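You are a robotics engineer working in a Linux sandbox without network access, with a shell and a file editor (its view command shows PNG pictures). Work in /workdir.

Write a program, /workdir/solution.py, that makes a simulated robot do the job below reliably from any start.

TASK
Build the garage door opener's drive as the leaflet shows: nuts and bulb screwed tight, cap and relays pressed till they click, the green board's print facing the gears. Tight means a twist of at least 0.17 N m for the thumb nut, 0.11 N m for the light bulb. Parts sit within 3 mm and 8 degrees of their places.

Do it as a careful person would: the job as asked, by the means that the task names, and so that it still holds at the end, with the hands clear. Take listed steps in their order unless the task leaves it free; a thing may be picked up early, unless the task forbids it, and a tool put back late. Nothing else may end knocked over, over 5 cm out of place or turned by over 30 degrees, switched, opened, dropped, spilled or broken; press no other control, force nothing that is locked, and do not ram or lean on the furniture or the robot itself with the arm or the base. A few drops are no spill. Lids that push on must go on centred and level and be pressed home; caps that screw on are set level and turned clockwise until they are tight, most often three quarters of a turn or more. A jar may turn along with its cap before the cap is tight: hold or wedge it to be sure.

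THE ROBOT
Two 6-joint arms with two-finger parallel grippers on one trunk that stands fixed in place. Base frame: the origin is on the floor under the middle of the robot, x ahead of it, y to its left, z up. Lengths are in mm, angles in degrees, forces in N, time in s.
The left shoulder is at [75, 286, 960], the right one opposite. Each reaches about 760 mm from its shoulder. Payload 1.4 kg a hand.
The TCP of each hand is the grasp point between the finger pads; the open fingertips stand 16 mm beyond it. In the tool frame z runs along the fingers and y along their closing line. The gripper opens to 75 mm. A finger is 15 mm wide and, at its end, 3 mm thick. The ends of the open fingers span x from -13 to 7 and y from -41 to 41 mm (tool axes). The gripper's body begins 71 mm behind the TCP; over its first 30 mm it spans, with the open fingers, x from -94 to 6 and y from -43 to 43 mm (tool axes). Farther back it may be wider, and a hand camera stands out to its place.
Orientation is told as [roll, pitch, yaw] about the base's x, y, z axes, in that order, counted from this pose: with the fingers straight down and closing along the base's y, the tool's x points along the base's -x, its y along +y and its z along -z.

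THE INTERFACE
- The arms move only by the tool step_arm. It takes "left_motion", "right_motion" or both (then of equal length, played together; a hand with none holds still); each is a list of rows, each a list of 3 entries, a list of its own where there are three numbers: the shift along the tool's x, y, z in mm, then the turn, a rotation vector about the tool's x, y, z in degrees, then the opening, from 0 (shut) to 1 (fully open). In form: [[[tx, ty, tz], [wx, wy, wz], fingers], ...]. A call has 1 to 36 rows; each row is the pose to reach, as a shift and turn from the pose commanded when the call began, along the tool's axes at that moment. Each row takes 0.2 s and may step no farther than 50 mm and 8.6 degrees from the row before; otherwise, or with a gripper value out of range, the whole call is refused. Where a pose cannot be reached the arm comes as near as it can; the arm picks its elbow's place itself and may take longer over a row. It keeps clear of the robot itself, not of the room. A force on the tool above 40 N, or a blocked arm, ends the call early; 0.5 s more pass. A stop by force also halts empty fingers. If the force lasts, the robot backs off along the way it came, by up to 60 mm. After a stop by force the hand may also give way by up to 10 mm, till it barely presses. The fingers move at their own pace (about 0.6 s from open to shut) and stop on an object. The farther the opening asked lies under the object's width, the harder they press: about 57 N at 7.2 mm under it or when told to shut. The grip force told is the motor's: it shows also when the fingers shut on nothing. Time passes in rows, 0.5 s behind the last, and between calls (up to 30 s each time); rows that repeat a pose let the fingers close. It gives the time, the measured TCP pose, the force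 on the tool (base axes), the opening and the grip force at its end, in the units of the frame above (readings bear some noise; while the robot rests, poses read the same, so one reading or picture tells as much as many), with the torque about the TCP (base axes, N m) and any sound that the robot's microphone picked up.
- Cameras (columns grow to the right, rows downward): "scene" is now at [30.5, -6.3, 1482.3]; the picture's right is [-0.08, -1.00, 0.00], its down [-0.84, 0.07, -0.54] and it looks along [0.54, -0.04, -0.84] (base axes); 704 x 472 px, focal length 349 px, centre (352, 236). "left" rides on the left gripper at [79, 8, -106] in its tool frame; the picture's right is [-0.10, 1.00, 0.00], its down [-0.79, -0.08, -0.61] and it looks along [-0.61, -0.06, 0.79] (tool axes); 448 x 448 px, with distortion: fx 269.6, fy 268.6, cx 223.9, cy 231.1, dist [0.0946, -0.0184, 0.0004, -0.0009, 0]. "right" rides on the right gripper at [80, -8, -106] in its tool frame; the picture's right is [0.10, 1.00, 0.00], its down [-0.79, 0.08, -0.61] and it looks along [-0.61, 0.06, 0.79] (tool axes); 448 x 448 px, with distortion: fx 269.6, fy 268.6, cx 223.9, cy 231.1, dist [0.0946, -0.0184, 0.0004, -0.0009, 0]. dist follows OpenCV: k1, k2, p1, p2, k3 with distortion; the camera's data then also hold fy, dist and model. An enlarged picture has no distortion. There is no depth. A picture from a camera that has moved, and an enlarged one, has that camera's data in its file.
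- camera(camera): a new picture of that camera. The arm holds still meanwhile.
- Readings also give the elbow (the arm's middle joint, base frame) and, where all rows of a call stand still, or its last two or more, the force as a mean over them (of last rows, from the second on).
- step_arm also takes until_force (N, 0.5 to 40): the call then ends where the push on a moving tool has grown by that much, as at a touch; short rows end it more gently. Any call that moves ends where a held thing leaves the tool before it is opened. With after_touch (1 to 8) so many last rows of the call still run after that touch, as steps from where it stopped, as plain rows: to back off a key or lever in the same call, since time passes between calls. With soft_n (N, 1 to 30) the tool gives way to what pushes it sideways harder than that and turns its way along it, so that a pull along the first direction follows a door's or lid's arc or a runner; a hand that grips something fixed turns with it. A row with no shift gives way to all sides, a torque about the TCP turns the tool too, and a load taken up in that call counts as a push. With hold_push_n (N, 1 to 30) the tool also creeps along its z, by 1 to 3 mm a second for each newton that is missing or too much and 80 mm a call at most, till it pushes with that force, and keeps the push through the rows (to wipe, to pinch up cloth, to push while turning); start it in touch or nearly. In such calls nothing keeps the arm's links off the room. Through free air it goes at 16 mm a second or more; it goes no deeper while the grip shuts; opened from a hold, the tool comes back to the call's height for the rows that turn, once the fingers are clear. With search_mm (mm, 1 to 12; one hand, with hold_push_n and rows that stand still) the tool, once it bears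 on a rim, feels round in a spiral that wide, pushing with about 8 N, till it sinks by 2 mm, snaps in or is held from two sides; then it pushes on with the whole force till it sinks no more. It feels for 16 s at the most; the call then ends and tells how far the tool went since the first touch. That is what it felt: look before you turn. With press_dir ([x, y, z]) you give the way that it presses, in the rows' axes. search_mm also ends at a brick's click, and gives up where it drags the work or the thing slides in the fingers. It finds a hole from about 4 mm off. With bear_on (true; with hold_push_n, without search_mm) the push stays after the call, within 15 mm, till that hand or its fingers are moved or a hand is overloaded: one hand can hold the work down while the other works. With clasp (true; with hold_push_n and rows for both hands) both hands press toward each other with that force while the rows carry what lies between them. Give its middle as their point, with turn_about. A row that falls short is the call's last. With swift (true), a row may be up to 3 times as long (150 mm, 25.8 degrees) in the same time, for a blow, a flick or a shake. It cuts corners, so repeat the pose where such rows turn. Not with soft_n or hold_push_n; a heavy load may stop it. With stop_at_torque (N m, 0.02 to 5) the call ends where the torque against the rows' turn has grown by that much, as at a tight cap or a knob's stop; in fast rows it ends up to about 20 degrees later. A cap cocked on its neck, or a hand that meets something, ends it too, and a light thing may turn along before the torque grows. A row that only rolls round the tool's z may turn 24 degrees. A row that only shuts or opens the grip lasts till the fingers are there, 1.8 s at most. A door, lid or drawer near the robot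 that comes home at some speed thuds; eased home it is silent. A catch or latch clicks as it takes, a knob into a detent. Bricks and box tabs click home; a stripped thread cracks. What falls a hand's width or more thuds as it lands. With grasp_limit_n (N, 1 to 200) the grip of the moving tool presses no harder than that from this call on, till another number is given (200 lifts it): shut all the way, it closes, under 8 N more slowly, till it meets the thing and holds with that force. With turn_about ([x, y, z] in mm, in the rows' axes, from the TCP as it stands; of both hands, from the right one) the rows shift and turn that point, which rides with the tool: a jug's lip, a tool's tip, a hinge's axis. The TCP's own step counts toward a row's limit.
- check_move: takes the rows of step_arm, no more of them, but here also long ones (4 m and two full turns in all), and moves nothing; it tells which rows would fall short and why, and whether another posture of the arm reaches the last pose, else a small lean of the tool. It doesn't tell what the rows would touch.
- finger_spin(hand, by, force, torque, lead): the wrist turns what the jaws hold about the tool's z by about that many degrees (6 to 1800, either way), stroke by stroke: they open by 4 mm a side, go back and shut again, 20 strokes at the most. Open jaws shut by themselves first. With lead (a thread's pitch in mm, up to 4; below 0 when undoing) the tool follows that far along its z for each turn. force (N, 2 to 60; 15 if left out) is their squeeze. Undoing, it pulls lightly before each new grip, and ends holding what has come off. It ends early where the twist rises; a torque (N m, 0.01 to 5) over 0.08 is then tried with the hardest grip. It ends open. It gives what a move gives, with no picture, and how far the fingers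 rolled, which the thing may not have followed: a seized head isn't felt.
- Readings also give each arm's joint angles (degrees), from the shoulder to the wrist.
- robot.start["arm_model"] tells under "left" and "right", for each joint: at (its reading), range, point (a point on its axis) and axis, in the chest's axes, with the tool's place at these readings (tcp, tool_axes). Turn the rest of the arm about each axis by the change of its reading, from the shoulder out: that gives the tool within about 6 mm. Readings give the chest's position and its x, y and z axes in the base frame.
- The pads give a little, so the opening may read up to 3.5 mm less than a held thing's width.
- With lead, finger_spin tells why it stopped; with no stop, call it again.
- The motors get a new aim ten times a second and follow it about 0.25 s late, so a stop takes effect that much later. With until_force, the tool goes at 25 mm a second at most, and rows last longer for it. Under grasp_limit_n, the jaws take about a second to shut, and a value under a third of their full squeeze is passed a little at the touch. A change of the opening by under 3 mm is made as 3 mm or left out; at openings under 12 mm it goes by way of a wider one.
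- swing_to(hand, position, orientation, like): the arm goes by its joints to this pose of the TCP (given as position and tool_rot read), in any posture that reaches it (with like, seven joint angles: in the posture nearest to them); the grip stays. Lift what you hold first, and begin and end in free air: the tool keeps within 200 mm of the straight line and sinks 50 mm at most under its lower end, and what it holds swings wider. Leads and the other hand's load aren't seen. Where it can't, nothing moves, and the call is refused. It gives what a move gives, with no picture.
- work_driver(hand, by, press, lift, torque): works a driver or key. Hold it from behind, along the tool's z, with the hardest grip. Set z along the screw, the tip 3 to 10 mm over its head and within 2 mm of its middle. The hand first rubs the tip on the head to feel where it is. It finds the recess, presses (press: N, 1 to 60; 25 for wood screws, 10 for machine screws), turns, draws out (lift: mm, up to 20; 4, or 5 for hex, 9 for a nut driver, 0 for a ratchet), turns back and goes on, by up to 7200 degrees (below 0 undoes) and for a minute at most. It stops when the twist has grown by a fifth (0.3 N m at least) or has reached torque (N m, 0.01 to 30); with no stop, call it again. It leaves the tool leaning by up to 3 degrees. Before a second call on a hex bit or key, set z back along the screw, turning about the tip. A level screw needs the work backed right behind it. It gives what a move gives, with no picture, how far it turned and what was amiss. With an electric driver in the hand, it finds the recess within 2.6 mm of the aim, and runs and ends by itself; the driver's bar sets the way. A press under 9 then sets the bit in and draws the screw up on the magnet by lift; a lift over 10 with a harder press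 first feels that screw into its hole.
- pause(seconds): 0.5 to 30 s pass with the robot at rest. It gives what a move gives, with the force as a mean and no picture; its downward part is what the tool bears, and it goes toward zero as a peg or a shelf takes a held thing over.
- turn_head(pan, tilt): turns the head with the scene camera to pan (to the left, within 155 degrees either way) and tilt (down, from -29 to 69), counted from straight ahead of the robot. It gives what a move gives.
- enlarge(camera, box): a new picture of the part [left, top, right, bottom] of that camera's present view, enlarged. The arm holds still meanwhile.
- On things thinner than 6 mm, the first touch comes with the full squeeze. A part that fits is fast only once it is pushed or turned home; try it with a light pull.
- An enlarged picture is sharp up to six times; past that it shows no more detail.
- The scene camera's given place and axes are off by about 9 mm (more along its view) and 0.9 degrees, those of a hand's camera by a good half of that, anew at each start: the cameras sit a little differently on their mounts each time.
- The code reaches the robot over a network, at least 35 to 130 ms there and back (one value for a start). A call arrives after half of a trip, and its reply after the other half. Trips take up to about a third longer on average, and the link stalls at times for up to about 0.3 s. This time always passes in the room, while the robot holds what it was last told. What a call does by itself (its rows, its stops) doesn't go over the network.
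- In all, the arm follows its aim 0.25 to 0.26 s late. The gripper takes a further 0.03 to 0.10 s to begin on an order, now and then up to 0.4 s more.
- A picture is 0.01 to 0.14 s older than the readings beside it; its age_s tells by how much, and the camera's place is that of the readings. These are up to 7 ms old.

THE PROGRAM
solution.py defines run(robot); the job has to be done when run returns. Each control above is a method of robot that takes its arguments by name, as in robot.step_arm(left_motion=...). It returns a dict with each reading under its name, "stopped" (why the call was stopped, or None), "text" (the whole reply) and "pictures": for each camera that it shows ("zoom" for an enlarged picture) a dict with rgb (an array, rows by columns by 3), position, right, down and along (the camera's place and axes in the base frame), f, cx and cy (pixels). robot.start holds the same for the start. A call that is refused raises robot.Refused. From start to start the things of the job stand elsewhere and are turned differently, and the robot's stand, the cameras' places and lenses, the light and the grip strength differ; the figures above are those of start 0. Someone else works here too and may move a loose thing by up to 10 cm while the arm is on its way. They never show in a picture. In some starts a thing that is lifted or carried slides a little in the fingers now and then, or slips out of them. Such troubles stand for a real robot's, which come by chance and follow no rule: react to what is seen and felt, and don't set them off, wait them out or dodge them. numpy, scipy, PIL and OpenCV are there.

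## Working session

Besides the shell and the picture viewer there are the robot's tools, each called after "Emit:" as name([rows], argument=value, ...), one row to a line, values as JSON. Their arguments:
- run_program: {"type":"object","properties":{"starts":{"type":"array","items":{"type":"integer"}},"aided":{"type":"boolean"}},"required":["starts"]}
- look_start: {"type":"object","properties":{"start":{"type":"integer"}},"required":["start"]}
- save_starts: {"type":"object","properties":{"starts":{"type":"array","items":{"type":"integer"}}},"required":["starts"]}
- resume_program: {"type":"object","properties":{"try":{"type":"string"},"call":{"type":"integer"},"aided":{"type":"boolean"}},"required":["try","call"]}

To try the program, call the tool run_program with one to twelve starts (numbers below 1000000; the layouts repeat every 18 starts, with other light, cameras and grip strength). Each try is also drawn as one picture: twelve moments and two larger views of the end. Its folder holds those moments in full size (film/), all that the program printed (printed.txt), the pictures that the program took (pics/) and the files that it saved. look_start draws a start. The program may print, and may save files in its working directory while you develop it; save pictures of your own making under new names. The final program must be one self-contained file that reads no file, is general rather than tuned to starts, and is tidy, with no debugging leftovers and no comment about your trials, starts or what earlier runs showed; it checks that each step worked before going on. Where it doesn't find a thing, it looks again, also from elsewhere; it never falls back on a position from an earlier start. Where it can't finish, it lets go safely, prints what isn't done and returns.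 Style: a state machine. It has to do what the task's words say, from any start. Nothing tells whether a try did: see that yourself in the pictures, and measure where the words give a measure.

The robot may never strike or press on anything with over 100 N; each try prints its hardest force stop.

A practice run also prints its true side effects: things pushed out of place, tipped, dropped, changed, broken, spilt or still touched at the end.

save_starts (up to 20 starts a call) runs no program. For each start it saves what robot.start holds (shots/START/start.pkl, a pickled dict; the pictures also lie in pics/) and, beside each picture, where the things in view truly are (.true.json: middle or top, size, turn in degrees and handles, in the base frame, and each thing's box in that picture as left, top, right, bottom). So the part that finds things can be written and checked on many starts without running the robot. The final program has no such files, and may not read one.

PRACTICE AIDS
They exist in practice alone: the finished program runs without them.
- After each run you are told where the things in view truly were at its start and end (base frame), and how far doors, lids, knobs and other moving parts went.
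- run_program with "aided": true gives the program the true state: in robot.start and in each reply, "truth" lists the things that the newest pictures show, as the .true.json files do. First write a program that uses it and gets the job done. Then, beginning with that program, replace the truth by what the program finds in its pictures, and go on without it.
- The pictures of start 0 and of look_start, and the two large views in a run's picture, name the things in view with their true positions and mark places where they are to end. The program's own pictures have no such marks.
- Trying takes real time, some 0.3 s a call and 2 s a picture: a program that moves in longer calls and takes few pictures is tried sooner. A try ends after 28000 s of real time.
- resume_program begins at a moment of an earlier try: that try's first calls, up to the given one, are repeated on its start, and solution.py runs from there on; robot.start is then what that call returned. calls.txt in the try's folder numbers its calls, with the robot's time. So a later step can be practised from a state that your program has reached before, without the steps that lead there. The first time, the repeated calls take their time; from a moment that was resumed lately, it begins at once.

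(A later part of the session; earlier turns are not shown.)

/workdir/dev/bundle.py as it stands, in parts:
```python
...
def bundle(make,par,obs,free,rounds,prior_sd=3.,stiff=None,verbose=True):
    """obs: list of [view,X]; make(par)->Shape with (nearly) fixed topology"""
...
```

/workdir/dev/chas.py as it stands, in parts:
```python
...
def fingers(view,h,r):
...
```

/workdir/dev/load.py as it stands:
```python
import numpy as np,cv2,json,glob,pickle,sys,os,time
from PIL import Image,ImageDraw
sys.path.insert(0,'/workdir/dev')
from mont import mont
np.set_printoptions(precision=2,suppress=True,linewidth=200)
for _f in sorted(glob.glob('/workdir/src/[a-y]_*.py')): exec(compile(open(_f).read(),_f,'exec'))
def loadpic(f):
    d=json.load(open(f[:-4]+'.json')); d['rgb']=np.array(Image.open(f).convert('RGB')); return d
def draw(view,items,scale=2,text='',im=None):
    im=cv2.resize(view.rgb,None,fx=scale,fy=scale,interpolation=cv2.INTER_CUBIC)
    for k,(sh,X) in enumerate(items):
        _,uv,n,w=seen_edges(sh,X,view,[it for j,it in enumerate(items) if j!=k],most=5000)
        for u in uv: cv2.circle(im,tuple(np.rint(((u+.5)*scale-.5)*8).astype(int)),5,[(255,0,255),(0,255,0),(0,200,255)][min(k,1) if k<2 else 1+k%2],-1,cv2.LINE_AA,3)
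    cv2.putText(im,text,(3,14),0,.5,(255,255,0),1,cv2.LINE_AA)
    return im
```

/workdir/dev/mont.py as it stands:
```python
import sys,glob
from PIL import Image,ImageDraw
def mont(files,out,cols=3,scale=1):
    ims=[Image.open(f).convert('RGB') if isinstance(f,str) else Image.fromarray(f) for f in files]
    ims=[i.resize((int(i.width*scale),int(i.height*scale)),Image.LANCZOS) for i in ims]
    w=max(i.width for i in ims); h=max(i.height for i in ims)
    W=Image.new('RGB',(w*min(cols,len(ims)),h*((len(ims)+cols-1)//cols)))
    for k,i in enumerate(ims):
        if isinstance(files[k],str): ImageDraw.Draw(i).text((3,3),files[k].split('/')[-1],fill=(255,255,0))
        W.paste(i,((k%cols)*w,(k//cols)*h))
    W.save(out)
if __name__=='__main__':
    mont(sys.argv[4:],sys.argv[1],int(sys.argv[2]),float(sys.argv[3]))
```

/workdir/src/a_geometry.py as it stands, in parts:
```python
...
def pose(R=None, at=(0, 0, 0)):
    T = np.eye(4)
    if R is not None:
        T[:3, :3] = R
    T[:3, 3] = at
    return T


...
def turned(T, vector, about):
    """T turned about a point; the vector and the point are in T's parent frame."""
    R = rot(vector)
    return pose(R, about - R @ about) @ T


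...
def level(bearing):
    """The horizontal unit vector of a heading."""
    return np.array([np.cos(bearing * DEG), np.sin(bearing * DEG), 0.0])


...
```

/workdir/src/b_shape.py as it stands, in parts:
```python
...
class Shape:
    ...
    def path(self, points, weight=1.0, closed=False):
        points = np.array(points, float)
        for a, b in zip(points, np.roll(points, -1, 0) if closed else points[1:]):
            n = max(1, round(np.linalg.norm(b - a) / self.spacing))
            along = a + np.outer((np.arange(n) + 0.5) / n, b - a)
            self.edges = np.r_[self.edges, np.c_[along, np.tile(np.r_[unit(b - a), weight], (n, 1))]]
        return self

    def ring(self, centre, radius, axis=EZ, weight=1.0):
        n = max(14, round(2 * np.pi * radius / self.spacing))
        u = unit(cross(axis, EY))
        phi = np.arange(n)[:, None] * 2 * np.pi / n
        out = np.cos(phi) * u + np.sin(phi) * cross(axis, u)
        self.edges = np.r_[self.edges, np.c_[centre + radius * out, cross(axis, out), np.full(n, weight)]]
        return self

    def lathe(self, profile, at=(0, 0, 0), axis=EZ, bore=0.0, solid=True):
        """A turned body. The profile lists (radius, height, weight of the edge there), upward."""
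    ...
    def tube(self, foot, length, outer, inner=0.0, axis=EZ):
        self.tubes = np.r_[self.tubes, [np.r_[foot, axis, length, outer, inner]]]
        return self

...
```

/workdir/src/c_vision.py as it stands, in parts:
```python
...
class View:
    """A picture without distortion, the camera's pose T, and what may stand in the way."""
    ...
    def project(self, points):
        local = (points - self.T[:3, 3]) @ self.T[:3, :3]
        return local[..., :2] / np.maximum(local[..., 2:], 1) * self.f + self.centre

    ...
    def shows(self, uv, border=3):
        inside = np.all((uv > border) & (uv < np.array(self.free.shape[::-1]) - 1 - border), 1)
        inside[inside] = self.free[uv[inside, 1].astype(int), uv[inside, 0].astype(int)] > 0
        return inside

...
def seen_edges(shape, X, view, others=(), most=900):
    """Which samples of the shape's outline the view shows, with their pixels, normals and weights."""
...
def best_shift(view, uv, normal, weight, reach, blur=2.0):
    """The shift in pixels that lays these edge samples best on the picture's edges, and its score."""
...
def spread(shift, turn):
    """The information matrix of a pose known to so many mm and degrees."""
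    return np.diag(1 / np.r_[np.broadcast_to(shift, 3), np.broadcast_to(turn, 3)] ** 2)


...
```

Emit:
run_program(starts=[0,1,2,3,4,5,6,7,8], aided=true)

```text
start 0: the program ran to its end; ended at 11 s after 19 calls; force stops 0; side effects: none; picture: runs/008_start0/film.png
truly, at the start (base frame, mm): opener chassis middle [517.0, -11.0, 788.0], turned -117.0 degrees; flanged bushing middle [370.0, 202.0, 760.0], turned 38.0 degrees; flanged bushing middle [385.0, 343.0, 760.0], turned 45.0 degrees; drive shaft middle [564.0, 337.0, 804.0], turned -90.0 degrees; drive gear middle [444.0, 180.0, 766.0], turned 90.0 degrees; limit gear middle [363.0, 400.0, 751.0], turned 9.0 degrees; long spacer middle [564.0, 265.0, 787.0], turned -90.0 degrees; bearing plate middle [480.0, 305.0, 763.0], turned -90.0 degrees; chain sprocket middle [351.0, -424.0, 755.0], turned -4.0 degrees; start capacitor middle [592.0, -226.0, 786.0], turned -142.0 degrees; logic board middle [557.0, -317.0, 780.0], turned -95.0 degrees; thumb nut middle [391.0, -328.0, 759.0], turned 97.0 degrees; thumb nut middle [482.0, -254.0, 759.0], turned 25.0 degrees; shaft cap middle [578.0, -418.0, 759.0], turned 18.0 degrees; motor relay middle [364.0, -281.0, 762.0], turned -168.0 degrees; motor relay middle [439.0, -384.0, 762.0], turned 69.0 degrees
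truly, at the end (base frame, mm): opener chassis middle [517.0, -11.0, 788.0], turned -117.0 degrees; flanged bushing middle [370.0, 202.0, 760.0], turned 38.0 degrees; flanged bushing middle [385.0, 343.0, 760.0], turned 45.0 degrees; drive shaft middle [564.0, 337.0, 804.0], turned -90.0 degrees; drive gear middle [444.0, 180.0, 766.0], turned 90.0 degrees; limit gear middle [363.0, 400.0, 751.0], turned 9.0 degrees; long spacer middle [564.0, 265.0, 787.0], turned -90.0 degrees; long spacer middle [564.0, 193.0, 787.0], turned -90.0 degrees; bearing plate middle [480.0, 305.0, 763.0], turned -90.0 degrees; chain sprocket middle [351.0, -424.0, 755.0], turned -4.0 degrees; start capacitor middle [592.0, -226.0, 786.0], turned -142.0 degrees; logic board middle [557.0, -317.0, 780.0], turned -95.0 degrees; thumb nut middle [391.0, -328.0, 759.0], turned 97.0 degrees; thumb nut middle [482.0, -254.0, 759.0], turned 25.0 degrees; shaft cap middle [578.0, -418.0, 759.0], turned 18.0 degrees; motor relay middle [364.0, -281.0, 762.0], turned -168.0 degrees

start 1: the program ran to its end; ended at 9 s after 19 calls; force stops 0; side effects: none; picture: runs/008_start1/film.png
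truly, at the start (base frame, mm): opener chassis middle [485.0, 141.0, 788.0], turned -86.0 degrees; flanged bushing middle [424.0, 328.0, 760.0], turned -88.0 degrees; flanged bushing middle [349.0, 367.0, 748.0], turned -70.0 degrees; drive shaft middle [587.0, 478.0, 804.0], turned -88.0 degrees; drive gear middle [508.0, 337.0, 766.0], turned -88.0 degrees; limit gear middle [398.0, 518.0, 759.0], turned 0.0 degrees; bearing plate middle [504.0, 443.0, 763.0], turned -88.0 degrees; chain sprocket middle [376.0, -199.0, 760.0], turned -67.0 degrees; start capacitor middle [543.0, -3.0, 765.0], turned -32.0 degrees; logic board middle [560.0, -155.0, 780.0], turned -90.0 degrees; thumb nut middle [607.0, -273.0, 750.0], turned -169.0 degrees; thumb nut middle [389.0, -122.0, 759.0], turned 94.0 degrees; shaft cap middle [488.0, -196.0, 759.0], turned 71.0 degrees; motor relay middle [441.0, -141.0, 762.0], turned -146.0 degrees; motor relay middle [451.0, -239.0, 762.0], turned -146.0 degrees; light bulb middle [642.0, -237.0, 759.0], turned -56.0 degrees
truly, at the end (base frame, mm): opener chassis middle [485.0, 141.0, 788.0], turned -86.0 degrees; flanged bushing middle [424.0, 328.0, 760.0], turned -88.0 degrees; flanged bushing middle [349.0, 367.0, 748.0], turned -70.0 degrees; drive shaft middle [587.0, 478.0, 804.0], turned -88.0 degrees; drive gear middle [508.0, 337.0, 766.0], turned -88.0 degrees; limit gear middle [398.0, 518.0, 759.0], turned 0.0 degrees; long spacer middle [589.0, 406.0, 787.0], turned -88.0 degrees; long spacer middle [592.0, 334.0, 787.0], turned -88.0 degrees; bearing plate middle [504.0, 443.0, 763.0], turned -88.0 degrees; chain sprocket middle [376.0, -199.0, 760.0], turned -67.0 degrees; start capacitor middle [543.0, -3.0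, 765.0], turned -32.0 degrees; logic board middle [560.0, -155.0, 780.0], turned -90.0 degrees; thumb nut middle [607.0, -273.0, 750.0], turned -169.0 degrees; thumb nut middle [389.0, -122.0, 759.0], turned 94.0 degrees; shaft cap middle [488.0, -196.0, 759.0], turned 71.0 degrees; motor relay middle [441.0, -141.0, 762.0], turned -146.0 degrees

start 2: the program ran to its end; ended at 8 s after 19 calls; force stops 0; side effects: none; picture: runs/008_start2/film.png
truly, at the start (base frame, mm): opener chassis middle [536.0, -65.0, 788.0], turned -92.0 degrees; flanged bushing middle [386.0, 163.0, 748.0], turned 28.0 degrees; flanged bushing middle [501.0, 249.0, 760.0], turned 134.0 degrees; drive shaft middle [634.0, 285.0, 804.0], turned -92.0 degrees; drive gear middle [545.0, 150.0, 766.0], turned -92.0 degrees; limit gear middle [493.0, 350.0, 751.0], turned 42.0 degrees; long spacer middle [631.0, 213.0, 787.0], turned -92.0 degrees; long spacer middle [629.0, 141.0, 787.0], turned -92.0 degrees; bearing plate middle [549.0, 256.0, 763.0], turned -92.0 degrees; chain sprocket middle [479.0, -440.0, 760.0], turned 99.0 degrees; start capacitor middle [673.0, -313.0, 775.0], turned -120.0 degrees; logic board middle [610.0, -355.0, 780.0], turned -90.0 degrees; thumb nut middle [458.0, -232.0, 752.0], turned 2.0 degrees; thumb nut middle [416.0, -309.0, 759.0], turned -26.0 degrees; shaft cap middle [547.0, -202.0, 747.0], turned 180.0 degrees; motor relay middle [543.0, -449.0, 762.0], turned -91.0 degrees
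truly, at the end (base frame, mm): opener chassis middle [536.0, -65.0, 788.0], turned -92.0 degrees; flanged bushing middle [386.0, 163.0, 748.0], turned 28.0 degrees; flanged bushing middle [501.0, 249.0, 760.0], turned 134.0 degrees; drive shaft middle [634.0, 285.0, 804.0], turned -92.0 degrees; drive gear middle [545.0, 150.0, 766.0], turned -92.0 degrees; limit gear middle [493.0, 350.0, 751.0], turned 42.0 degrees; long spacer middle [631.0, 213.0, 787.0], turned -92.0 degrees; long spacer middle [629.0, 141.0, 787.0], turned -92.0 degrees; bearing plate middle [549.0, 256.0, 763.0], turned -92.0 degrees; chain sprocket middle [479.0, -440.0, 760.0], turned 99.0 degrees; start capacitor middle [673.0, -313.0, 775.0], turned -120.0 degrees; logic board middle [610.0, -355.0, 780.0], turned -90.0 degrees; thumb nut middle [458.0, -232.0, 752.0], turned 2.0 degrees; thumb nut middle [416.0, -309.0, 759.0], turned -26.0 degrees; shaft cap middle [547.0, -202.0, 747.0], turned 180.0 degrees; motor relay middle [543.0, -449.0, 762.0], turned -91.0 degrees

start 3: the program ran to its end; ended at 9 s after 19 calls; force stops 0; side effects: none; picture: runs/008_start3/film.png
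truly, at the start (base frame, mm): opener chassis middle [540.0, -20.0, 788.0], turned -90.0 degrees; flanged bushing middle [434.0, 173.0, 760.0], turned 24.0 degrees; flanged bushing middle [522.0, 401.0, 748.0], turned 74.0 degrees; drive shaft middle [610.0, 328.0, 804.0], turned -86.0 degrees; drive gear middle [536.0, 184.0, 766.0], turned -86.0 degrees; limit gear middle [427.0, 234.0, 763.0], turned -132.0 degrees; long spacer middle [615.0, 256.0, 787.0], turned -86.0 degrees; long spacer middle [620.0, 184.0, 787.0], turned -86.0 degrees; bearing plate middle [528.0, 290.0, 763.0], turned -86.0 degrees; chain sprocket middle [398.0, -407.0, 755.0], turned -135.0 degrees; start capacitor middle [589.0, -212.0, 786.0], turned 153.0 degrees; logic board middle [610.0, -305.0, 780.0], turned -90.0 degrees; thumb nut middle [446.0, -233.0, 759.0], turned -90.0 degrees; thumb nut middle [475.0, -311.0, 759.0], turned 146.0 degrees; shaft cap middle [491.0, -358.0, 759.0], turned -170.0 degrees; motor relay middle [395.0, -275.0, 756.0], turned 165.0 degrees
truly, at the end (base frame, mm): opener chassis middle [540.0, -20.0, 788.0], turned -90.0 degrees; flanged bushing middle [434.0, 173.0, 760.0], turned 24.0 degrees; flanged bushing middle [522.0, 401.0, 748.0], turned 74.0 degrees; drive shaft middle [610.0, 328.0, 804.0], turned -86.0 degrees; drive gear middle [536.0, 184.0, 766.0], turned -86.0 degrees; limit gear middle [427.0, 234.0, 763.0], turned -132.0 degrees; long spacer middle [615.0, 256.0, 787.0], turned -86.0 degrees; long spacer middle [620.0, 184.0, 787.0], turned -86.0 degrees; bearing plate middle [528.0, 290.0, 763.0], turned -86.0 degrees; chain sprocket middle [398.0, -407.0, 755.0], turned -135.0 degrees; start capacitor middle [589.0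, -212.0, 786.0], turned 153.0 degrees; logic board middle [610.0, -305.0, 780.0], turned -90.0 degrees; thumb nut middle [446.0, -233.0, 759.0], turned -90.0 degrees; thumb nut middle [475.0, -311.0, 759.0], turned 146.0 degrees; shaft cap middle [491.0, -358.0, 759.0], turned -170.0 degrees; motor relay middle [395.0, -275.0, 756.0], turned 165.0 degrees

start 4: the program ran to its end; ended at 9 s after 19 calls; force stops 0; side effects: none; picture: runs/008_start4/film.png
truly, at the start (base frame, mm): opener chassis middle [494.0, 92.0, 788.0], turned -99.0 degrees; flanged bushing middle [395.0, 302.0, 760.0], turned 167.0 degrees; flanged bushing middle [391.0, 490.0, 751.0], turned 131.0 degrees; drive shaft middle [586.0, 429.0, 804.0], turned -93.0 degrees; drive gear middle [524.0, 293.0, 766.0], turned 0.0 degrees; limit gear middle [427.0, 389.0, 763.0], turned -59.0 degrees; long spacer middle [583.0, 357.0, 787.0], turned -93.0 degrees; long spacer middle [579.0, 285.0, 787.0], turned -93.0 degrees; bearing plate middle [501.0, 401.0, 763.0], turned -93.0 degrees; chain sprocket middle [394.0, -327.0, 755.0], turned 112.0 degrees; start capacitor middle [625.0, -189.0, 775.0], turned -121.0 degrees; logic board middle [560.0, -205.0, 780.0], turned -90.0 degrees; thumb nut middle [349.0, -211.0, 750.0], turned 121.0 degrees; thumb nut middle [422.0, -262.0, 759.0], turned 126.0 degrees; shaft cap middle [530.0, -265.0, 759.0], turned -142.0 degrees; motor relay middle [459.0, -97.0, 762.0], turned 88.0 degrees
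truly, at the end (base frame, mm): opener chassis middle [494.0, 92.0, 788.0], turned -99.0 degrees; flanged bushing middle [395.0, 302.0, 760.0], turned 167.0 degrees; flanged bushing middle [391.0, 490.0, 751.0], turned 131.0 degrees; drive shaft middle [586.0, 429.0, 804.0], turned -93.0 degrees; drive gear middle [524.0, 293.0, 766.0], turned 0.0 degrees; limit gear middle [427.0, 389.0, 763.0], turned -59.0 degrees; long spacer middle [583.0, 357.0, 787.0], turned -93.0 degrees; long spacer middle [579.0, 285.0, 787.0], turned -93.0 degrees; bearing plate middle [501.0, 401.0, 763.0], turned -93.0 degrees; chain sprocket middle [394.0, -327.0, 755.0], turned 112.0 degrees; start capacitor middle [625.0, -189.0, 775.0], turned -121.0 degrees; logic board middle [560.0, -205.0, 780.0], turned -90.0 degrees; thumb nut middle [349.0, -211.0, 750.0], turned 121.0 degrees; thumb nut middle [422.0, -262.0, 759.0], turned 126.0 degrees; shaft cap middle [530.0, -265.0, 759.0], turned -142.0 degrees; motor relay middle [459.0, -97.0, 762.0], turned 88.0 degrees

start 5: the program ran to its end; ended at 8 s after 19 calls; force stops 0; side effects: none; picture: runs/008_start5/film.png
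truly, at the start (base frame, mm): opener chassis middle [519.0, -122.0, 788.0], turned -97.0 degrees; flanged bushing middle [421.0, 69.0, 760.0], turned 90.0 degrees; flanged bushing middle [530.0, 292.0, 748.0], turned 15.0 degrees; drive shaft middle [622.0, 233.0, 804.0], turned -92.0 degrees; drive gear middle [533.0, 98.0, 766.0], turned -92.0 degrees; limit gear middle [478.0, 233.0, 763.0], turned -98.0 degrees; long spacer middle [620.0, 161.0, 787.0], turned -92.0 degrees; long spacer middle [617.0, 89.0, 787.0], turned -92.0 degrees; bearing plate middle [537.0, 204.0, 763.0], turned -92.0 degrees; chain sprocket middle [427.0, -526.0, 756.0], turned 95.0 degrees; start capacitor middle [708.0, -381.0, 775.0], turned 61.0 degrees; logic board middle [614.0, -402.0, 780.0], turned -89.0 degrees; thumb nut middle [403.0, -339.0, 751.0], turned -20.0 degrees; thumb nut middle [504.0, -431.0, 759.0], turned -21.0 degrees; shaft cap middle [424.0, -422.0, 759.0], turned 128.0 degrees; motor relay middle [484.0, -362.0, 762.0], turned -103.0 degrees
truly, at the end (base frame, mm): opener chassis middle [519.0, -122.0, 788.0], turned -97.0 degrees; flanged bushing middle [421.0, 69.0, 760.0], turned 90.0 degrees; flanged bushing middle [530.0, 292.0, 748.0], turned 15.0 degrees; drive shaft middle [622.0, 233.0, 804.0], turned -92.0 degrees; drive gear middle [533.0, 98.0, 766.0], turned -92.0 degrees; limit gear middle [478.0, 233.0, 763.0], turned -98.0 degrees; long spacer middle [620.0, 161.0, 787.0], turned -92.0 degrees; long spacer middle [617.0, 89.0, 787.0], turned -92.0 degrees; bearing plate middle [537.0, 204.0, 763.0], turned -92.0 degrees; chain sprocket middle [427.0, -526.0, 756.0], turned 95.0 degrees; start capacitor middle [708.0, -381.0, 775.0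], turned 61.0 degrees; logic board middle [614.0, -402.0, 780.0], turned -89.0 degrees; thumb nut middle [403.0, -339.0, 751.0], turned -20.0 degrees; thumb nut middle [504.0, -431.0, 759.0], turned -21.0 degrees; shaft cap middle [424.0, -422.0, 759.0], turned 128.0 degrees; motor relay middle [484.0, -362.0, 762.0], turned -103.0 degrees

start 6: the program ran to its end; ended at 9 s after 19 calls; force stops 0; side effects: none; picture: runs/008_start6/film.png
truly, at the start (base frame, mm): opener chassis middle [542.0, -19.0, 788.0], turned -84.0 degrees; flanged bushing middle [438.0, 165.0, 760.0], turned -94.0 degrees; flanged bushing middle [482.0, 326.0, 760.0], turned -48.0 degrees; drive shaft middle [614.0, 337.0, 804.0], turned -90.0 degrees; drive gear middle [530.0, 199.0, 766.0], turned -90.0 degrees; limit gear middle [417.0, 360.0, 763.0], turned 108.0 degrees; long spacer middle [614.0, 193.0, 787.0], turned -90.0 degrees; bearing plate middle [530.0, 305.0, 763.0], turned -90.0 degrees; chain sprocket middle [429.0, -401.0, 760.0], turned -168.0 degrees; start capacitor middle [710.0, -259.0, 757.0], turned -85.0 degrees; logic board middle [616.0, -296.0, 780.0], turned -85.0 degrees; thumb nut middle [432.0, -190.0, 750.0], turned 74.0 degrees; thumb nut middle [544.0, -234.0, 759.0], turned 56.0 degrees; shaft cap middle [487.0, -228.0, 759.0], turned -74.0 degrees; motor relay middle [427.0, -252.0, 762.0], turned 148.0 degrees; motor relay middle [567.0, -436.0, 753.0], turned -86.0 degrees
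truly, at the end (base frame, mm): opener chassis middle [542.0, -19.0, 788.0], turned -84.0 degrees; flanged bushing middle [438.0, 165.0, 760.0], turned -94.0 degrees; flanged bushing middle [482.0, 326.0, 760.0], turned -48.0 degrees; drive shaft middle [614.0, 337.0, 804.0], turned -90.0 degrees; drive gear middle [530.0, 199.0, 766.0], turned -90.0 degrees; limit gear middle [417.0, 360.0, 763.0], turned 108.0 degrees; long spacer middle [614.0, 265.0, 787.0], turned -90.0 degrees; long spacer middle [614.0, 193.0, 787.0], turned -90.0 degrees; bearing plate middle [530.0, 305.0, 763.0], turned -90.0 degrees; chain sprocket middle [429.0, -401.0, 760.0], turned -168.0 degrees; start capacitor middle [710.0, -259.0, 757.0], turned -85.0 degrees; logic board middle [616.0, -296.0, 780.0], turned -85.0 degrees; thumb nut middle [432.0, -190.0, 750.0], turned 74.0 degrees; thumb nut middle [544.0, -234.0, 759.0], turned 56.0 degrees; shaft cap middle [487.0, -228.0, 759.0], turned -74.0 degrees; motor relay middle [427.0, -252.0, 762.0], turned 148.0 degrees

start 7: the program ran to its end; ended at 8 s after 19 calls; force stops 0; side effects: none; picture: runs/008_start7/film.png
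truly, at the start (base frame, mm): opener chassis middle [491.0, -119.0, 788.0], turned -119.0 degrees; flanged bushing middle [421.0, 70.0, 760.0], turned 164.0 degrees; flanged bushing middle [418.0, 182.0, 760.0], turned -121.0 degrees; drive shaft middle [614.0, 237.0, 804.0], turned -90.0 degrees; drive gear middle [530.0, 99.0, 766.0], turned -90.0 degrees; limit gear middle [488.0, 301.0, 751.0], turned 171.0 degrees; long spacer middle [614.0, 165.0, 787.0], turned -90.0 degrees; long spacer middle [614.0, 93.0, 787.0], turned -90.0 degrees; bearing plate middle [530.0, 205.0, 763.0], turned -90.0 degrees; chain sprocket middle [435.0, -422.0, 760.0], turned -102.0 degrees; start capacitor middle [669.0, -282.0, 775.0], turned -152.0 degrees; logic board middle [610.0, -405.0, 780.0], turned -90.0 degrees; thumb nut middle [488.0, -308.0, 759.0], turned -180.0 degrees; thumb nut middle [546.0, -310.0, 759.0], turned 4.0 degrees; shaft cap middle [539.0, -450.0, 759.0], turned -28.0 degrees; motor relay middle [439.0, -505.0, 762.0], turned -117.0 degrees
truly, at the end (base frame, mm): opener chassis middle [491.0, -119.0, 788.0], turned -119.0 degrees; flanged bushing middle [421.0, 70.0, 760.0], turned 164.0 degrees; flanged bushing middle [418.0, 182.0, 760.0], turned -121.0 degrees; drive shaft middle [614.0, 237.0, 804.0], turned -90.0 degrees; drive gear middle [530.0, 99.0, 766.0], turned -90.0 degrees; limit gear middle [488.0, 301.0, 751.0], turned 171.0 degrees; long spacer middle [614.0, 165.0, 787.0], turned -90.0 degrees; long spacer middle [614.0, 93.0, 787.0], turned -90.0 degrees; bearing plate middle [530.0, 205.0, 763.0], turned -90.0 degrees; chain sprocket middle [435.0, -422.0, 760.0], turned -102.0 degrees; start capacitor middle [669.0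, -282.0, 775.0], turned -152.0 degrees; logic board middle [610.0, -405.0, 780.0], turned -90.0 degrees; thumb nut middle [488.0, -308.0, 759.0], turned -180.0 degrees; thumb nut middle [546.0, -310.0, 759.0], turned 4.0 degrees; shaft cap middle [539.0, -450.0, 759.0], turned -28.0 degrees; motor relay middle [439.0, -505.0, 762.0], turned -117.0 degrees

start 8: the program ran to its end; ended at 9 s after 19 calls; force stops 0; side effects: none; picture: runs/008_start8/film.png
truly, at the start (base frame, mm): opener chassis middle [499.0, -76.0, 788.0], turned -94.0 degrees; flanged bushing middle [392.0, 211.0, 751.0], turned -137.0 degrees; flanged bushing middle [464.0, 175.0, 760.0], turned 137.0 degrees; drive shaft middle [614.0, 287.0, 804.0], turned -90.0 degrees; drive gear middle [530.0, 149.0, 766.0], turned -90.0 degrees; limit gear middle [468.0, 344.0, 756.0], turned -30.0 degrees; long spacer middle [614.0, 215.0, 787.0], turned -90.0 degrees; long spacer middle [614.0, 143.0, 787.0], turned -90.0 degrees; bearing plate middle [530.0, 255.0, 763.0], turned -90.0 degrees; chain sprocket middle [450.0, -464.0, 760.0], turned -11.0 degrees; start capacitor middle [712.0, -278.0, 757.0], turned -87.0 degrees; logic board middle [610.0, -355.0, 780.0], turned -90.0 degrees; thumb nut middle [490.0, -290.0, 759.0], turned -97.0 degrees; thumb nut middle [573.0, -303.0, 759.0], turned -19.0 degrees; shaft cap middle [440.0, -400.0, 759.0], turned -95.0 degrees; motor relay middle [578.0, -247.0, 762.0], turned 103.0 degrees
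truly, at the end (base frame, mm): opener chassis middle [499.0, -76.0, 788.0], turned -94.0 degrees; flanged bushing middle [392.0, 211.0, 751.0], turned -137.0 degrees; flanged bushing middle [464.0, 175.0, 760.0], turned 137.0 degrees; drive shaft middle [614.0, 287.0, 804.0], turned -90.0 degrees; drive gear middle [530.0, 149.0, 766.0], turned -90.0 degrees; limit gear middle [468.0, 344.0, 756.0], turned -30.0 degrees; long spacer middle [614.0, 215.0, 787.0], turned -90.0 degrees; long spacer middle [614.0, 143.0, 787.0], turned -90.0 degrees; bearing plate middle [530.0, 255.0, 763.0], turned -90.0 degrees; chain sprocket middle [450.0, -464.0, 760.0], turned -11.0 degrees; start capacitor middle [712.0, -278.0, 757.0], turned -87.0 degrees; logic board middle [610.0, -355.0, 780.0], turned -90.0 degrees; thumb nut middle [490.0, -290.0, 759.0], turned -97.0 degrees; thumb nut middle [573.0, -303.0, 759.0], turned -19.0 degrees; shaft cap middle [440.0, -400.0, 759.0], turned -95.0 degrees; motor relay middle [578.0, -247.0, 762.0], turned 103.0 degrees
```

```bash
cd /workdir; ls runs/008_start0/pics/*zoom.png | tr '\n' ' '; python3 dev/mont.py /tmp/a.png 3 0.75 runs/008_start{1,3,5}/pics/009_zoom.png runs/008_start{6,7,8}/pics/009_zoom.png runs/008_start{1,3,5}/pics/006_zoom.png
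```

```text
runs/008_start0/pics/005_zoom.png runs/008_start0/pics/006_zoom.png runs/008_start0/pics/007_zoom.png runs/008_start0/pics/008_zoom.png runs/008_start0/pics/009_zoom.png runs/008_start0/pics/010_zoom.png runs/008_start0/pics/011_zoom.png runs/008_start0/pics/013_zoom.png runs/008_start0/pics/015_zoom.png runs/008_start0/pics/017_zoom.png runs/008_start0/pics/020_zoom.png 
```

View /tmp/a.png

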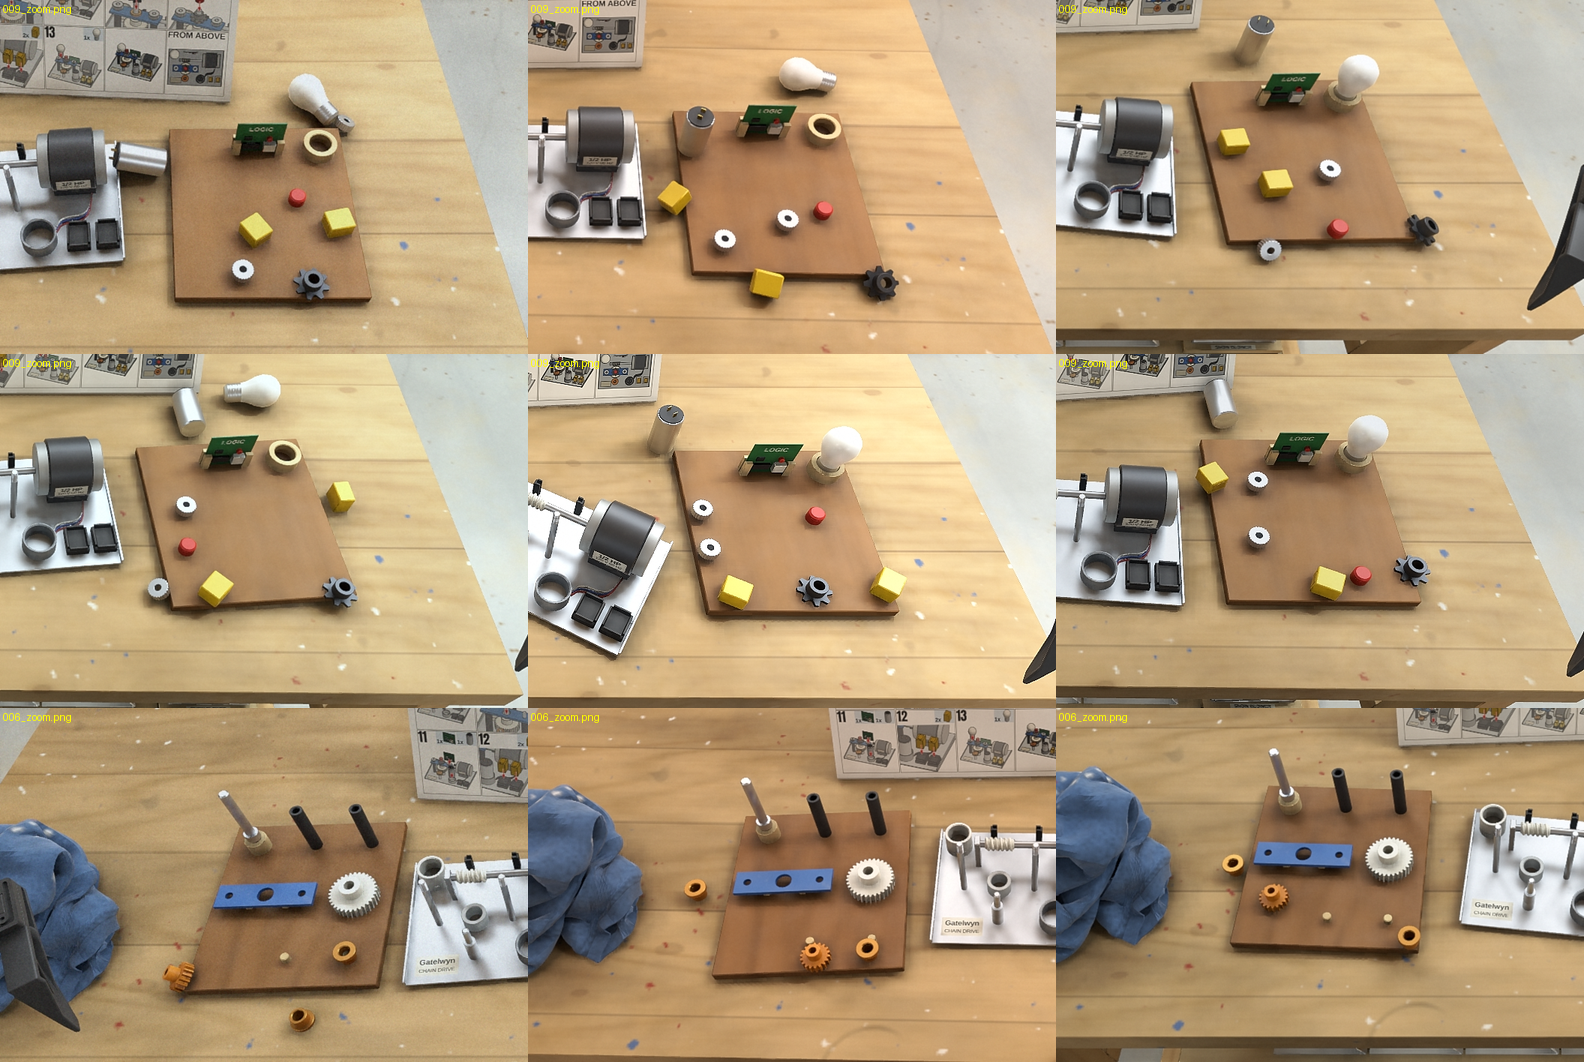

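```bash
cd /workdir/dev; cat > parts.py <<'E'
from bundle import *
from types import SimpleNamespace as NS
def teeth(s,n,root,tip,z0,z1,wr,wt,w=.5):
    P=[r*level(360*(k+d)/n) for k in range(n) for r,d in((root,-wr),(tip,-wt),(tip,wt),(root,wr))]
    sp=s.spacing; s.spacing=9
    s.path([p+z1*EZ for p in P],w,True).path([p+z0*EZ for p in P],w,True)
    s.spacing=4.5
    for k,p in enumerate(P):
        if k%4 in(1,2): s.path([p+z0*EZ,p+z1*EZ],w)
    s.spacing=sp
    return s
def R(s,z,*rs,w=1):
    for r in rs: s.ring(z*EZ,r,weight=w)
    return s
def bushing(p):
    p=NS(**p); s=Shape().lathe([(p.r,0,1),(p.r,p.f,.6),(p.R,p.f,1),(p.R,p.h,1)],bore=p.b)
    return R(R(s,p.h,p.c),0,p.c0)
def shaft(p):
    p=NS(**p); return Shape(1.5).lathe([(p.r-1.5,0,1),(p.r,1.5,0),(p.r,p.a,.6),(p.R,p.a,1),(p.R,p.b,1),(p.r,p.b,.6),(p.r,p.h-p.c,.6),(p.r-p.c,p.h,1)])
def gear(n):
  def mk(p):
    p=NS(**p); s=Shape().lathe([(p.r,p.f,.6),(p.r,p.h,1)],bore=p.b).tube(0*EZ,p.f,p.root,p.b)
    return R(R(teeth(s,n,p.root,p.tip,0,p.f,p.wr,p.wt),p.h,p.c),0,p.c)
  return mk
def spacer(p):
    p=NS(**p); s=Shape(1.5).lathe([(p.r,0,1),(p.r,p.h,1)],bore=p.b); return R(R(s,p.h,p.c),0,p.c)
def plate(p):
    p=NS(**p); s=Shape(1.5).box((-p.L,-p.W,0),(p.L,p.W,p.h))
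    for x,r in((-p.x,p.r),(0,p.R),(p.x,p.r)): s.ring(np.array((x,0,p.h)),r).ring(np.array((x,0,0)),r)
    return s
def nut(p):
    p=NS(**p); s=Shape().lathe([(p.r,0,1),(p.r,p.f,.6),(p.R,p.f,.7),(p.R,p.h,1)],bore=p.b); return R(R(s,p.h,p.b),0,p.c)
def cap(p):
    p=NS(**p); s=Shape().lathe([(p.r,0,1),(p.r,p.h-p.c,.5),(p.r-p.c,p.h,.7)]); return R(s,0,p.b)
def board(p):
    p=NS(**p); return Shape(1.5).box((-p.W,-p.t,0),(p.W,p.t,p.h)).box((p.a0,-p.ay,p.az0),(p.a1,-p.t,p.az1),.6).box((p.b0,-p.by,p.bz0),(p.b1,-p.t,p.bz1),.6).box((p.c0,-p.cy,p.cz0),(p.c1,-p.t,p.cz1),.6).lathe([(p.dr,p.t,0),(p.dr,p.dy,.6)],(p.dx,0,p.dz),-EY*.99999+EZ*.004)
def capacitor(p):
    p=NS(**p); s=Shape(1.5).lathe([(p.r,0,1),(p.r,p.a,.7),(p.b,p.a,0),(p.b,p.h,1)]); return s
def relay(p):
    p=NS(**p); return Shape().box((-p.x,-p.y,0),(p.x,p.y,p.h))
def bulb(p):
    p=NS(**p); prof=[(p.r0,0,.7),(p.r,p.z0,0),(p.r,p.z1,.7),(p.r2,p.z1+1,0),(p.r3,32,0)]+[(p.R*np.cos(a*DEG),p.c+p.R*np.sin(a*DEG),0) for a in range(-30,91,15)]
    return Shape(1.5).lathe(prof)
K={'flanged bushing':(bushing,dict(r=9,f=13,R=13,h=17,b=6.5,c=7.6,c0=7.4),'R h b'),
'drive shaft':(shaft,dict(r=6,a=21,b=26,R=9,h=104,c=1.5),'h'),
'drive gear':(gear(32),dict(r=12,f=14,h=28,b=6.5,c=6.7,root=25.5,tip=29,wr=.35,wt=.15),'tip b'),
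'limit gear':(gear(18),dict(r=8.5,f=12,h=22,b=4.5,c=4.7,root=13.5,tip=17,wr=.35,wt=.15),'tip b'),
'chain sprocket':(gear(8),dict(r=11,f=5,h=16,b=6.5,c=6.7,root=14,tip=20,wr=.25,wt=.08),'tip b'),
'long spacer':(spacer,dict(r=8,h=70,b=4.6,c=4.8),'h b'),
'bearing plate':(plate,dict(L=59,W=16,h=5,x=44,r=5,R=10),'L'),
'thumb nut':(nut,dict(r=8,f=4,R=12.2,h=14,b=4.5,c=5),'h'),
'shaft cap':(cap,dict(r=10,h=14,c=1,b=7),'r'),
'logic board':(board,dict(W=30,t=1,h=56,a0=7,a1=21,ay=8,az0=8,az1=20,b0=-21,b1=-1,by=4,bz0=10,bz1=20,c0=-19,c1=-9,cy=3.5,cz0=27,cz1=33,dr=3.5,dy=7,dx=13,dz=29),'W'),
'start capacitor':(capacitor,dict(r=17,a=60,b=16,h=62),'r'),
'motor relay':(relay,dict(x=9.7,y=12.7,h=29.4),''),
'light bulb':(bulb,dict(r0=9,z0=3,r=12,z1=21,r2=13,r3=15.5,R=22,c=52),'R')}
def sphere(step):
    out=[np.eye(3),rot(EX*180)]
    for t in np.arange(step,179,step):
        n=round(360*np.sin(t*DEG)/step); out+=[rot(level(360*k/n)*t) for k in range(n)]
    return out
def search(name,sh,h,view,c,t=None,reach=40):
    if name in('motor relay',): Rs=[rot(EZ*a)@rot(EY*90) for a in range(0,180,15)]
    elif name in('bearing plate','logic board'): Rs=[rot(EZ*t['yaw'])]
    elif t and t['tilt']<3: Rs=[rot(EZ*a) for a in((0,4,8,22) if 'gear' in name or 'spro' in name else (0,))]
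    elif t: Rs=[rot(level(a)*t['tilt'])@rot(EZ*b) for a in range(0,360,20) for b in((0,10,22) if 'gear' in name or 'spro' in name else (0,))]
    else: Rs=[rot(level(a)*79) for a in range(0,360,20)]+[np.eye(3)]
    H=[]
    for Rm in Rs:
        X=pose(Rm,c-Rm[:,2]*h/2); _,uv,n,w=seen_edges(sh,X,view); d,sc=best_shift(view,uv,n,w,reach)
        if sc: m=uv.mean(0); H.append((sc,turned(X,arc(view.ray(m),view.ray(m+d)),view.T[:3,3])))
    H.sort(key=lambda a:-a[0]); return max([fit(sh,X,[view],X,spread(12,6),(10,7,5,3)) for _,X in H[:3]],key=lambda m:m.score) if H else None
def truth(s):
    D={}
    for f in sorted(glob.glob(f'/workdir/shots/{s}/pics/*.true.json')):
        for t in json.load(open(f))['things']: D[(t['name'],tuple(t['centre']))]=t
    return list(D.values())
def logviews(run):
    L=pickle.load(open(f'/workdir/runs/{run}/log.pkl','rb')); F=sorted(glob.glob(f'/workdir/runs/{run}/pics/*zoom.png')); i=0; r=None
    for l in L:
        if l[0] in('swing_to','step_arm'): r=l[4]
        if l[0]=='enlarge': yield l[1],l[2]['camera'],F[i],r; i+=1
if __name__=='__main__':
    import chas
    OBS={k:[] for k in K}
    for run,s in [(f'006_start{s}',s) for s in(0,2,4,9)]+[(f'008_start{s}',s) for s in range(9)]:
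        T=truth(s)
        for tag,cam,f,r in logviews(run):
            if tag not in K and tag!='tile330': continue
            v=View(loadpic(f))
            if cam!='scene': chas.fingers(v,cam,r)
            for t in T:
                n=t['name']
                if n not in K or (cam!='scene' and n!=tag): continue
                c=np.array(t['centre']); uv=v.project(c[None])
                if not v.shows(uv,60)[0]: continue
                m=search(n,K[n][0](K[n][1]),t['size'][2],v,c,t,45 if cam=='scene' else 110)
                if m: OBS[n].append((f,cam,r,m.X,m.score))
    pickle.dump(OBS,open('/tmp/pobs.pkl','wb'))
    for n,o in OBS.items(): print(n,' '.join(f'{a[1][0]}{a[4]:.2f}' for a in o))
E
time python3 parts.py
```

```text
flanged bushing l0.68 l0.70 l0.69 l0.69 l0.64 l0.68 s0.76 s0.72 s0.75 s0.71 s0.77 s0.78 s0.80 s0.75 s0.77 s0.64 s0.73 s0.76 s0.78 s0.75 s0.81 s0.80 s0.78 s0.79
drive shaft l0.79 l0.70 l0.73 l0.44 s0.75 s0.66 s0.74 s0.71 s0.70 s0.76 s0.67 s0.72 s0.78
drive gear l0.47 l0.46 l0.47 l0.26 s0.57 s0.57 s0.57 s0.62 s0.56 s0.58 s0.59 s0.55 s0.55 s0.61
limit gear l0.55 l0.56 l0.59 l0.38 s0.65 s0.62 s0.68 s0.67 s0.68 s0.70 s0.65 s0.73 s0.64
chain sprocket r0.73 r0.69 r0.24 r0.71 s0.77 s0.72 s0.82 s0.39 s0.80 s0.76 s0.79 s0.84 s0.84
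long spacer l0.89 l0.87 l0.88 l0.88 s0.93 s0.94 s0.95 s0.93 s0.93 s0.93 s0.93 s0.95 s0.94 s0.93 s0.93 s0.93 s0.94 s0.94
bearing plate l0.96 l0.95 l0.95 l0.94 s0.94 s0.94 s0.94 s0.96 s0.94 s0.94 s0.91 s0.95 s0.93 s0.94
thumb nut r0.70 r0.63 r0.66 r0.74 r0.71 r0.70 r0.70 s0.87 s0.86 s0.88 s0.76 s0.89 s0.85 s0.86 s0.85 s0.85 s0.87 s0.86 s0.86 s0.88 s0.86 s0.89 s0.87 s0.86 s0.87
shaft cap r0.51 r0.77 r0.65 r0.64 s0.61 s0.81 s0.81 s0.82 s0.80 s0.81 s0.80 s0.80
logic board r0.42 r0.47 r0.50 r0.45 s0.56 s0.64 s0.61 s0.57 s0.62 s0.58 s0.56 s0.56 s0.60
start capacitor r0.68 r0.53 r0.28 r0.65 s0.76 s0.63 s0.67 s0.65 s0.63 s0.67 s0.61 s0.44
motor relay r0.72 r0.82 r0.73 r0.72 s0.80 s0.84 s0.79 s0.83 s0.83 s0.64 s0.79 s0.84 s0.80 s0.41 s0.80 s0.83
light bulb s0.74
real	0m13.076s
user	0m12.228s
sys	0m0.455s
```

```bash
cd /workdir/dev; cat > t.py <<'E'
from parts import *
import chas
OBS=pickle.load(open('/tmp/pobs.pkl','rb'))
def crop(v,sh,X,size=330):
    _,uv,_,_=seen_edges(sh,X,v); c=(uv.min(0)+uv.max(0))/2; r=(uv.max(0)-uv.min(0)).max()*.6+4; k=size/2/r
    M=np.array([[k,0,size/2-k*c[0]],[0,k,size/2-k*c[1]]]); im=cv2.warpAffine(v.rgb,M,(size,size),flags=cv2.INTER_CUBIC)
    for u in uv@M[:,:2].T+M[:,2]: cv2.circle(im,tuple(np.rint(u*8).astype(int)),7,(255,0,255),-1,cv2.LINE_AA,3)
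    return im
# bulbs from the scene tiles
for s,(u,w) in {}.items(): pass
ims=[]; PAR={}
for n,(mk,par,fixed) in K.items():
    obs=[]
    best=max(o[4] for o in OBS[n])
    for f,cam,r,X,sc in OBS[n]:
        if sc<.72*best: continue
        v=View(loadpic(f))
        if cam!='scene': chas.fingers(v,cam,r)
        obs.append([v,X])
    if n in('drive gear','limit gear'):
        for cnt in ((28,29,30,31,32,33,34) if n[0]=='d' else (15,16,17,18)):
            sh=gear(cnt)(par); print(cnt,np.mean([max(fit(sh,X@pose(rot(EZ*a)),[v],X@pose(rot(EZ*a)),spread(5,5),(5,3)).score for a in(0,3,6,9,13,17)) for v,X in obs[:3]]).round(2),end='; ')
        print(); continue
    print(n,len(obs)); par=dict(par)
    sc=bundle(mk,par,obs,[k for k in par if k not in fixed.split()],(8,6,5,4,3,3),prior_sd=1.,verbose=False); print('   ',np.round(sc[:6],2)); PAR[n]=par
    ims.append(crop(obs[0][0],mk(par),obs[0][1]))
mont(ims,'/tmp/a.png',4,1); pickle.dump(PAR,open('/tmp/ppar.pkl','wb'))
E
time python3 t.py
```

```text
flanged bushing 24
r=9.65, f=11.76, c=7.43, c0=7.33
    [0.84 0.82 0.81 0.82 0.76 0.76]
drive shaft 12
r=5.74, a=21.30(?0.6), b=26.26(?0.5), R=8.77, c=1.49
    [0.79 0.71 0.74 0.75 0.68 0.75]
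28 0.38; 29 0.38; 30 0.38; 31 0.39; 32 0.46; 33 0.4; 34 0.38; 
15 0.53; 16 0.52; 17 0.53; 18 0.57; 
chain sprocket 11
r=10.76, f=3.89(?0.2), h=15.52(?0.2), c=6.48, root=14.09, wr=0.39, wt=0.12
    [0.79 0.75 0.77 0.83 0.76 0.85]
long spacer 18
r=8.13, c=4.58
    [0.91 0.89 0.91 0.9  0.94 0.94]
bearing plate 14
W=15.91, h=4.86, x=44.11, r=4.71, R=9.99
    [0.97 0.97 0.97 0.95 0.95 0.95]
thumb nut 24
r=7.86(?0.5), f=3.83, R=12.16, b=4.45, c=5.00(?1.0)
    [0.7  0.66 0.74 0.7  0.7  0.71]
shaft cap 11
h=13.00(?0.2), c=0.25, b=7.08
    [0.78 0.7  0.75 0.66 0.86 0.84]
logic board 11
t=0.01, h=56.63(?0.5), a0=6.86, a1=21.28, ay=7.14, az0=8.24(?0.3), az1=21.18(?0.3), b0=-19.98, b1=-0.64(?0.3), by=3.47, bz0=9.15(?0.3), bz1=19.52(?0.2), c0=-18.77, c1=-8.67, cy=1.97(?0.2), cz0=25.03(?0.4), cz1=31.90(?0.3), dr=3.46, dy=5.23(?0.3), dx=12.09, dz=29.97(?0.5)
    [0.65 0.69 0.77 0.76 0.81 0.78]
start capacitor 9
a=58.28(?0.3), b=15.94, h=59.56(?0.3)
    [0.72 0.74 0.79 0.72 0.71 0.69]
motor relay 15
x=9.90, y=12.63, h=29.34(?0.3)
    [0.73 0.81 0.74 0.73 0.84 0.85]
light bulb 1
r0=9.06(?0.5), z0=2.96(?0.9), r=11.81(?0.2), z1=21.44(?0.5), r2=12.65(?0.6), r3=15.55(?0.4), c=51.80(?0.6)
    [0.76]
real	0m9.589s
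user	0m9.423s
sys	0m0.133s
```

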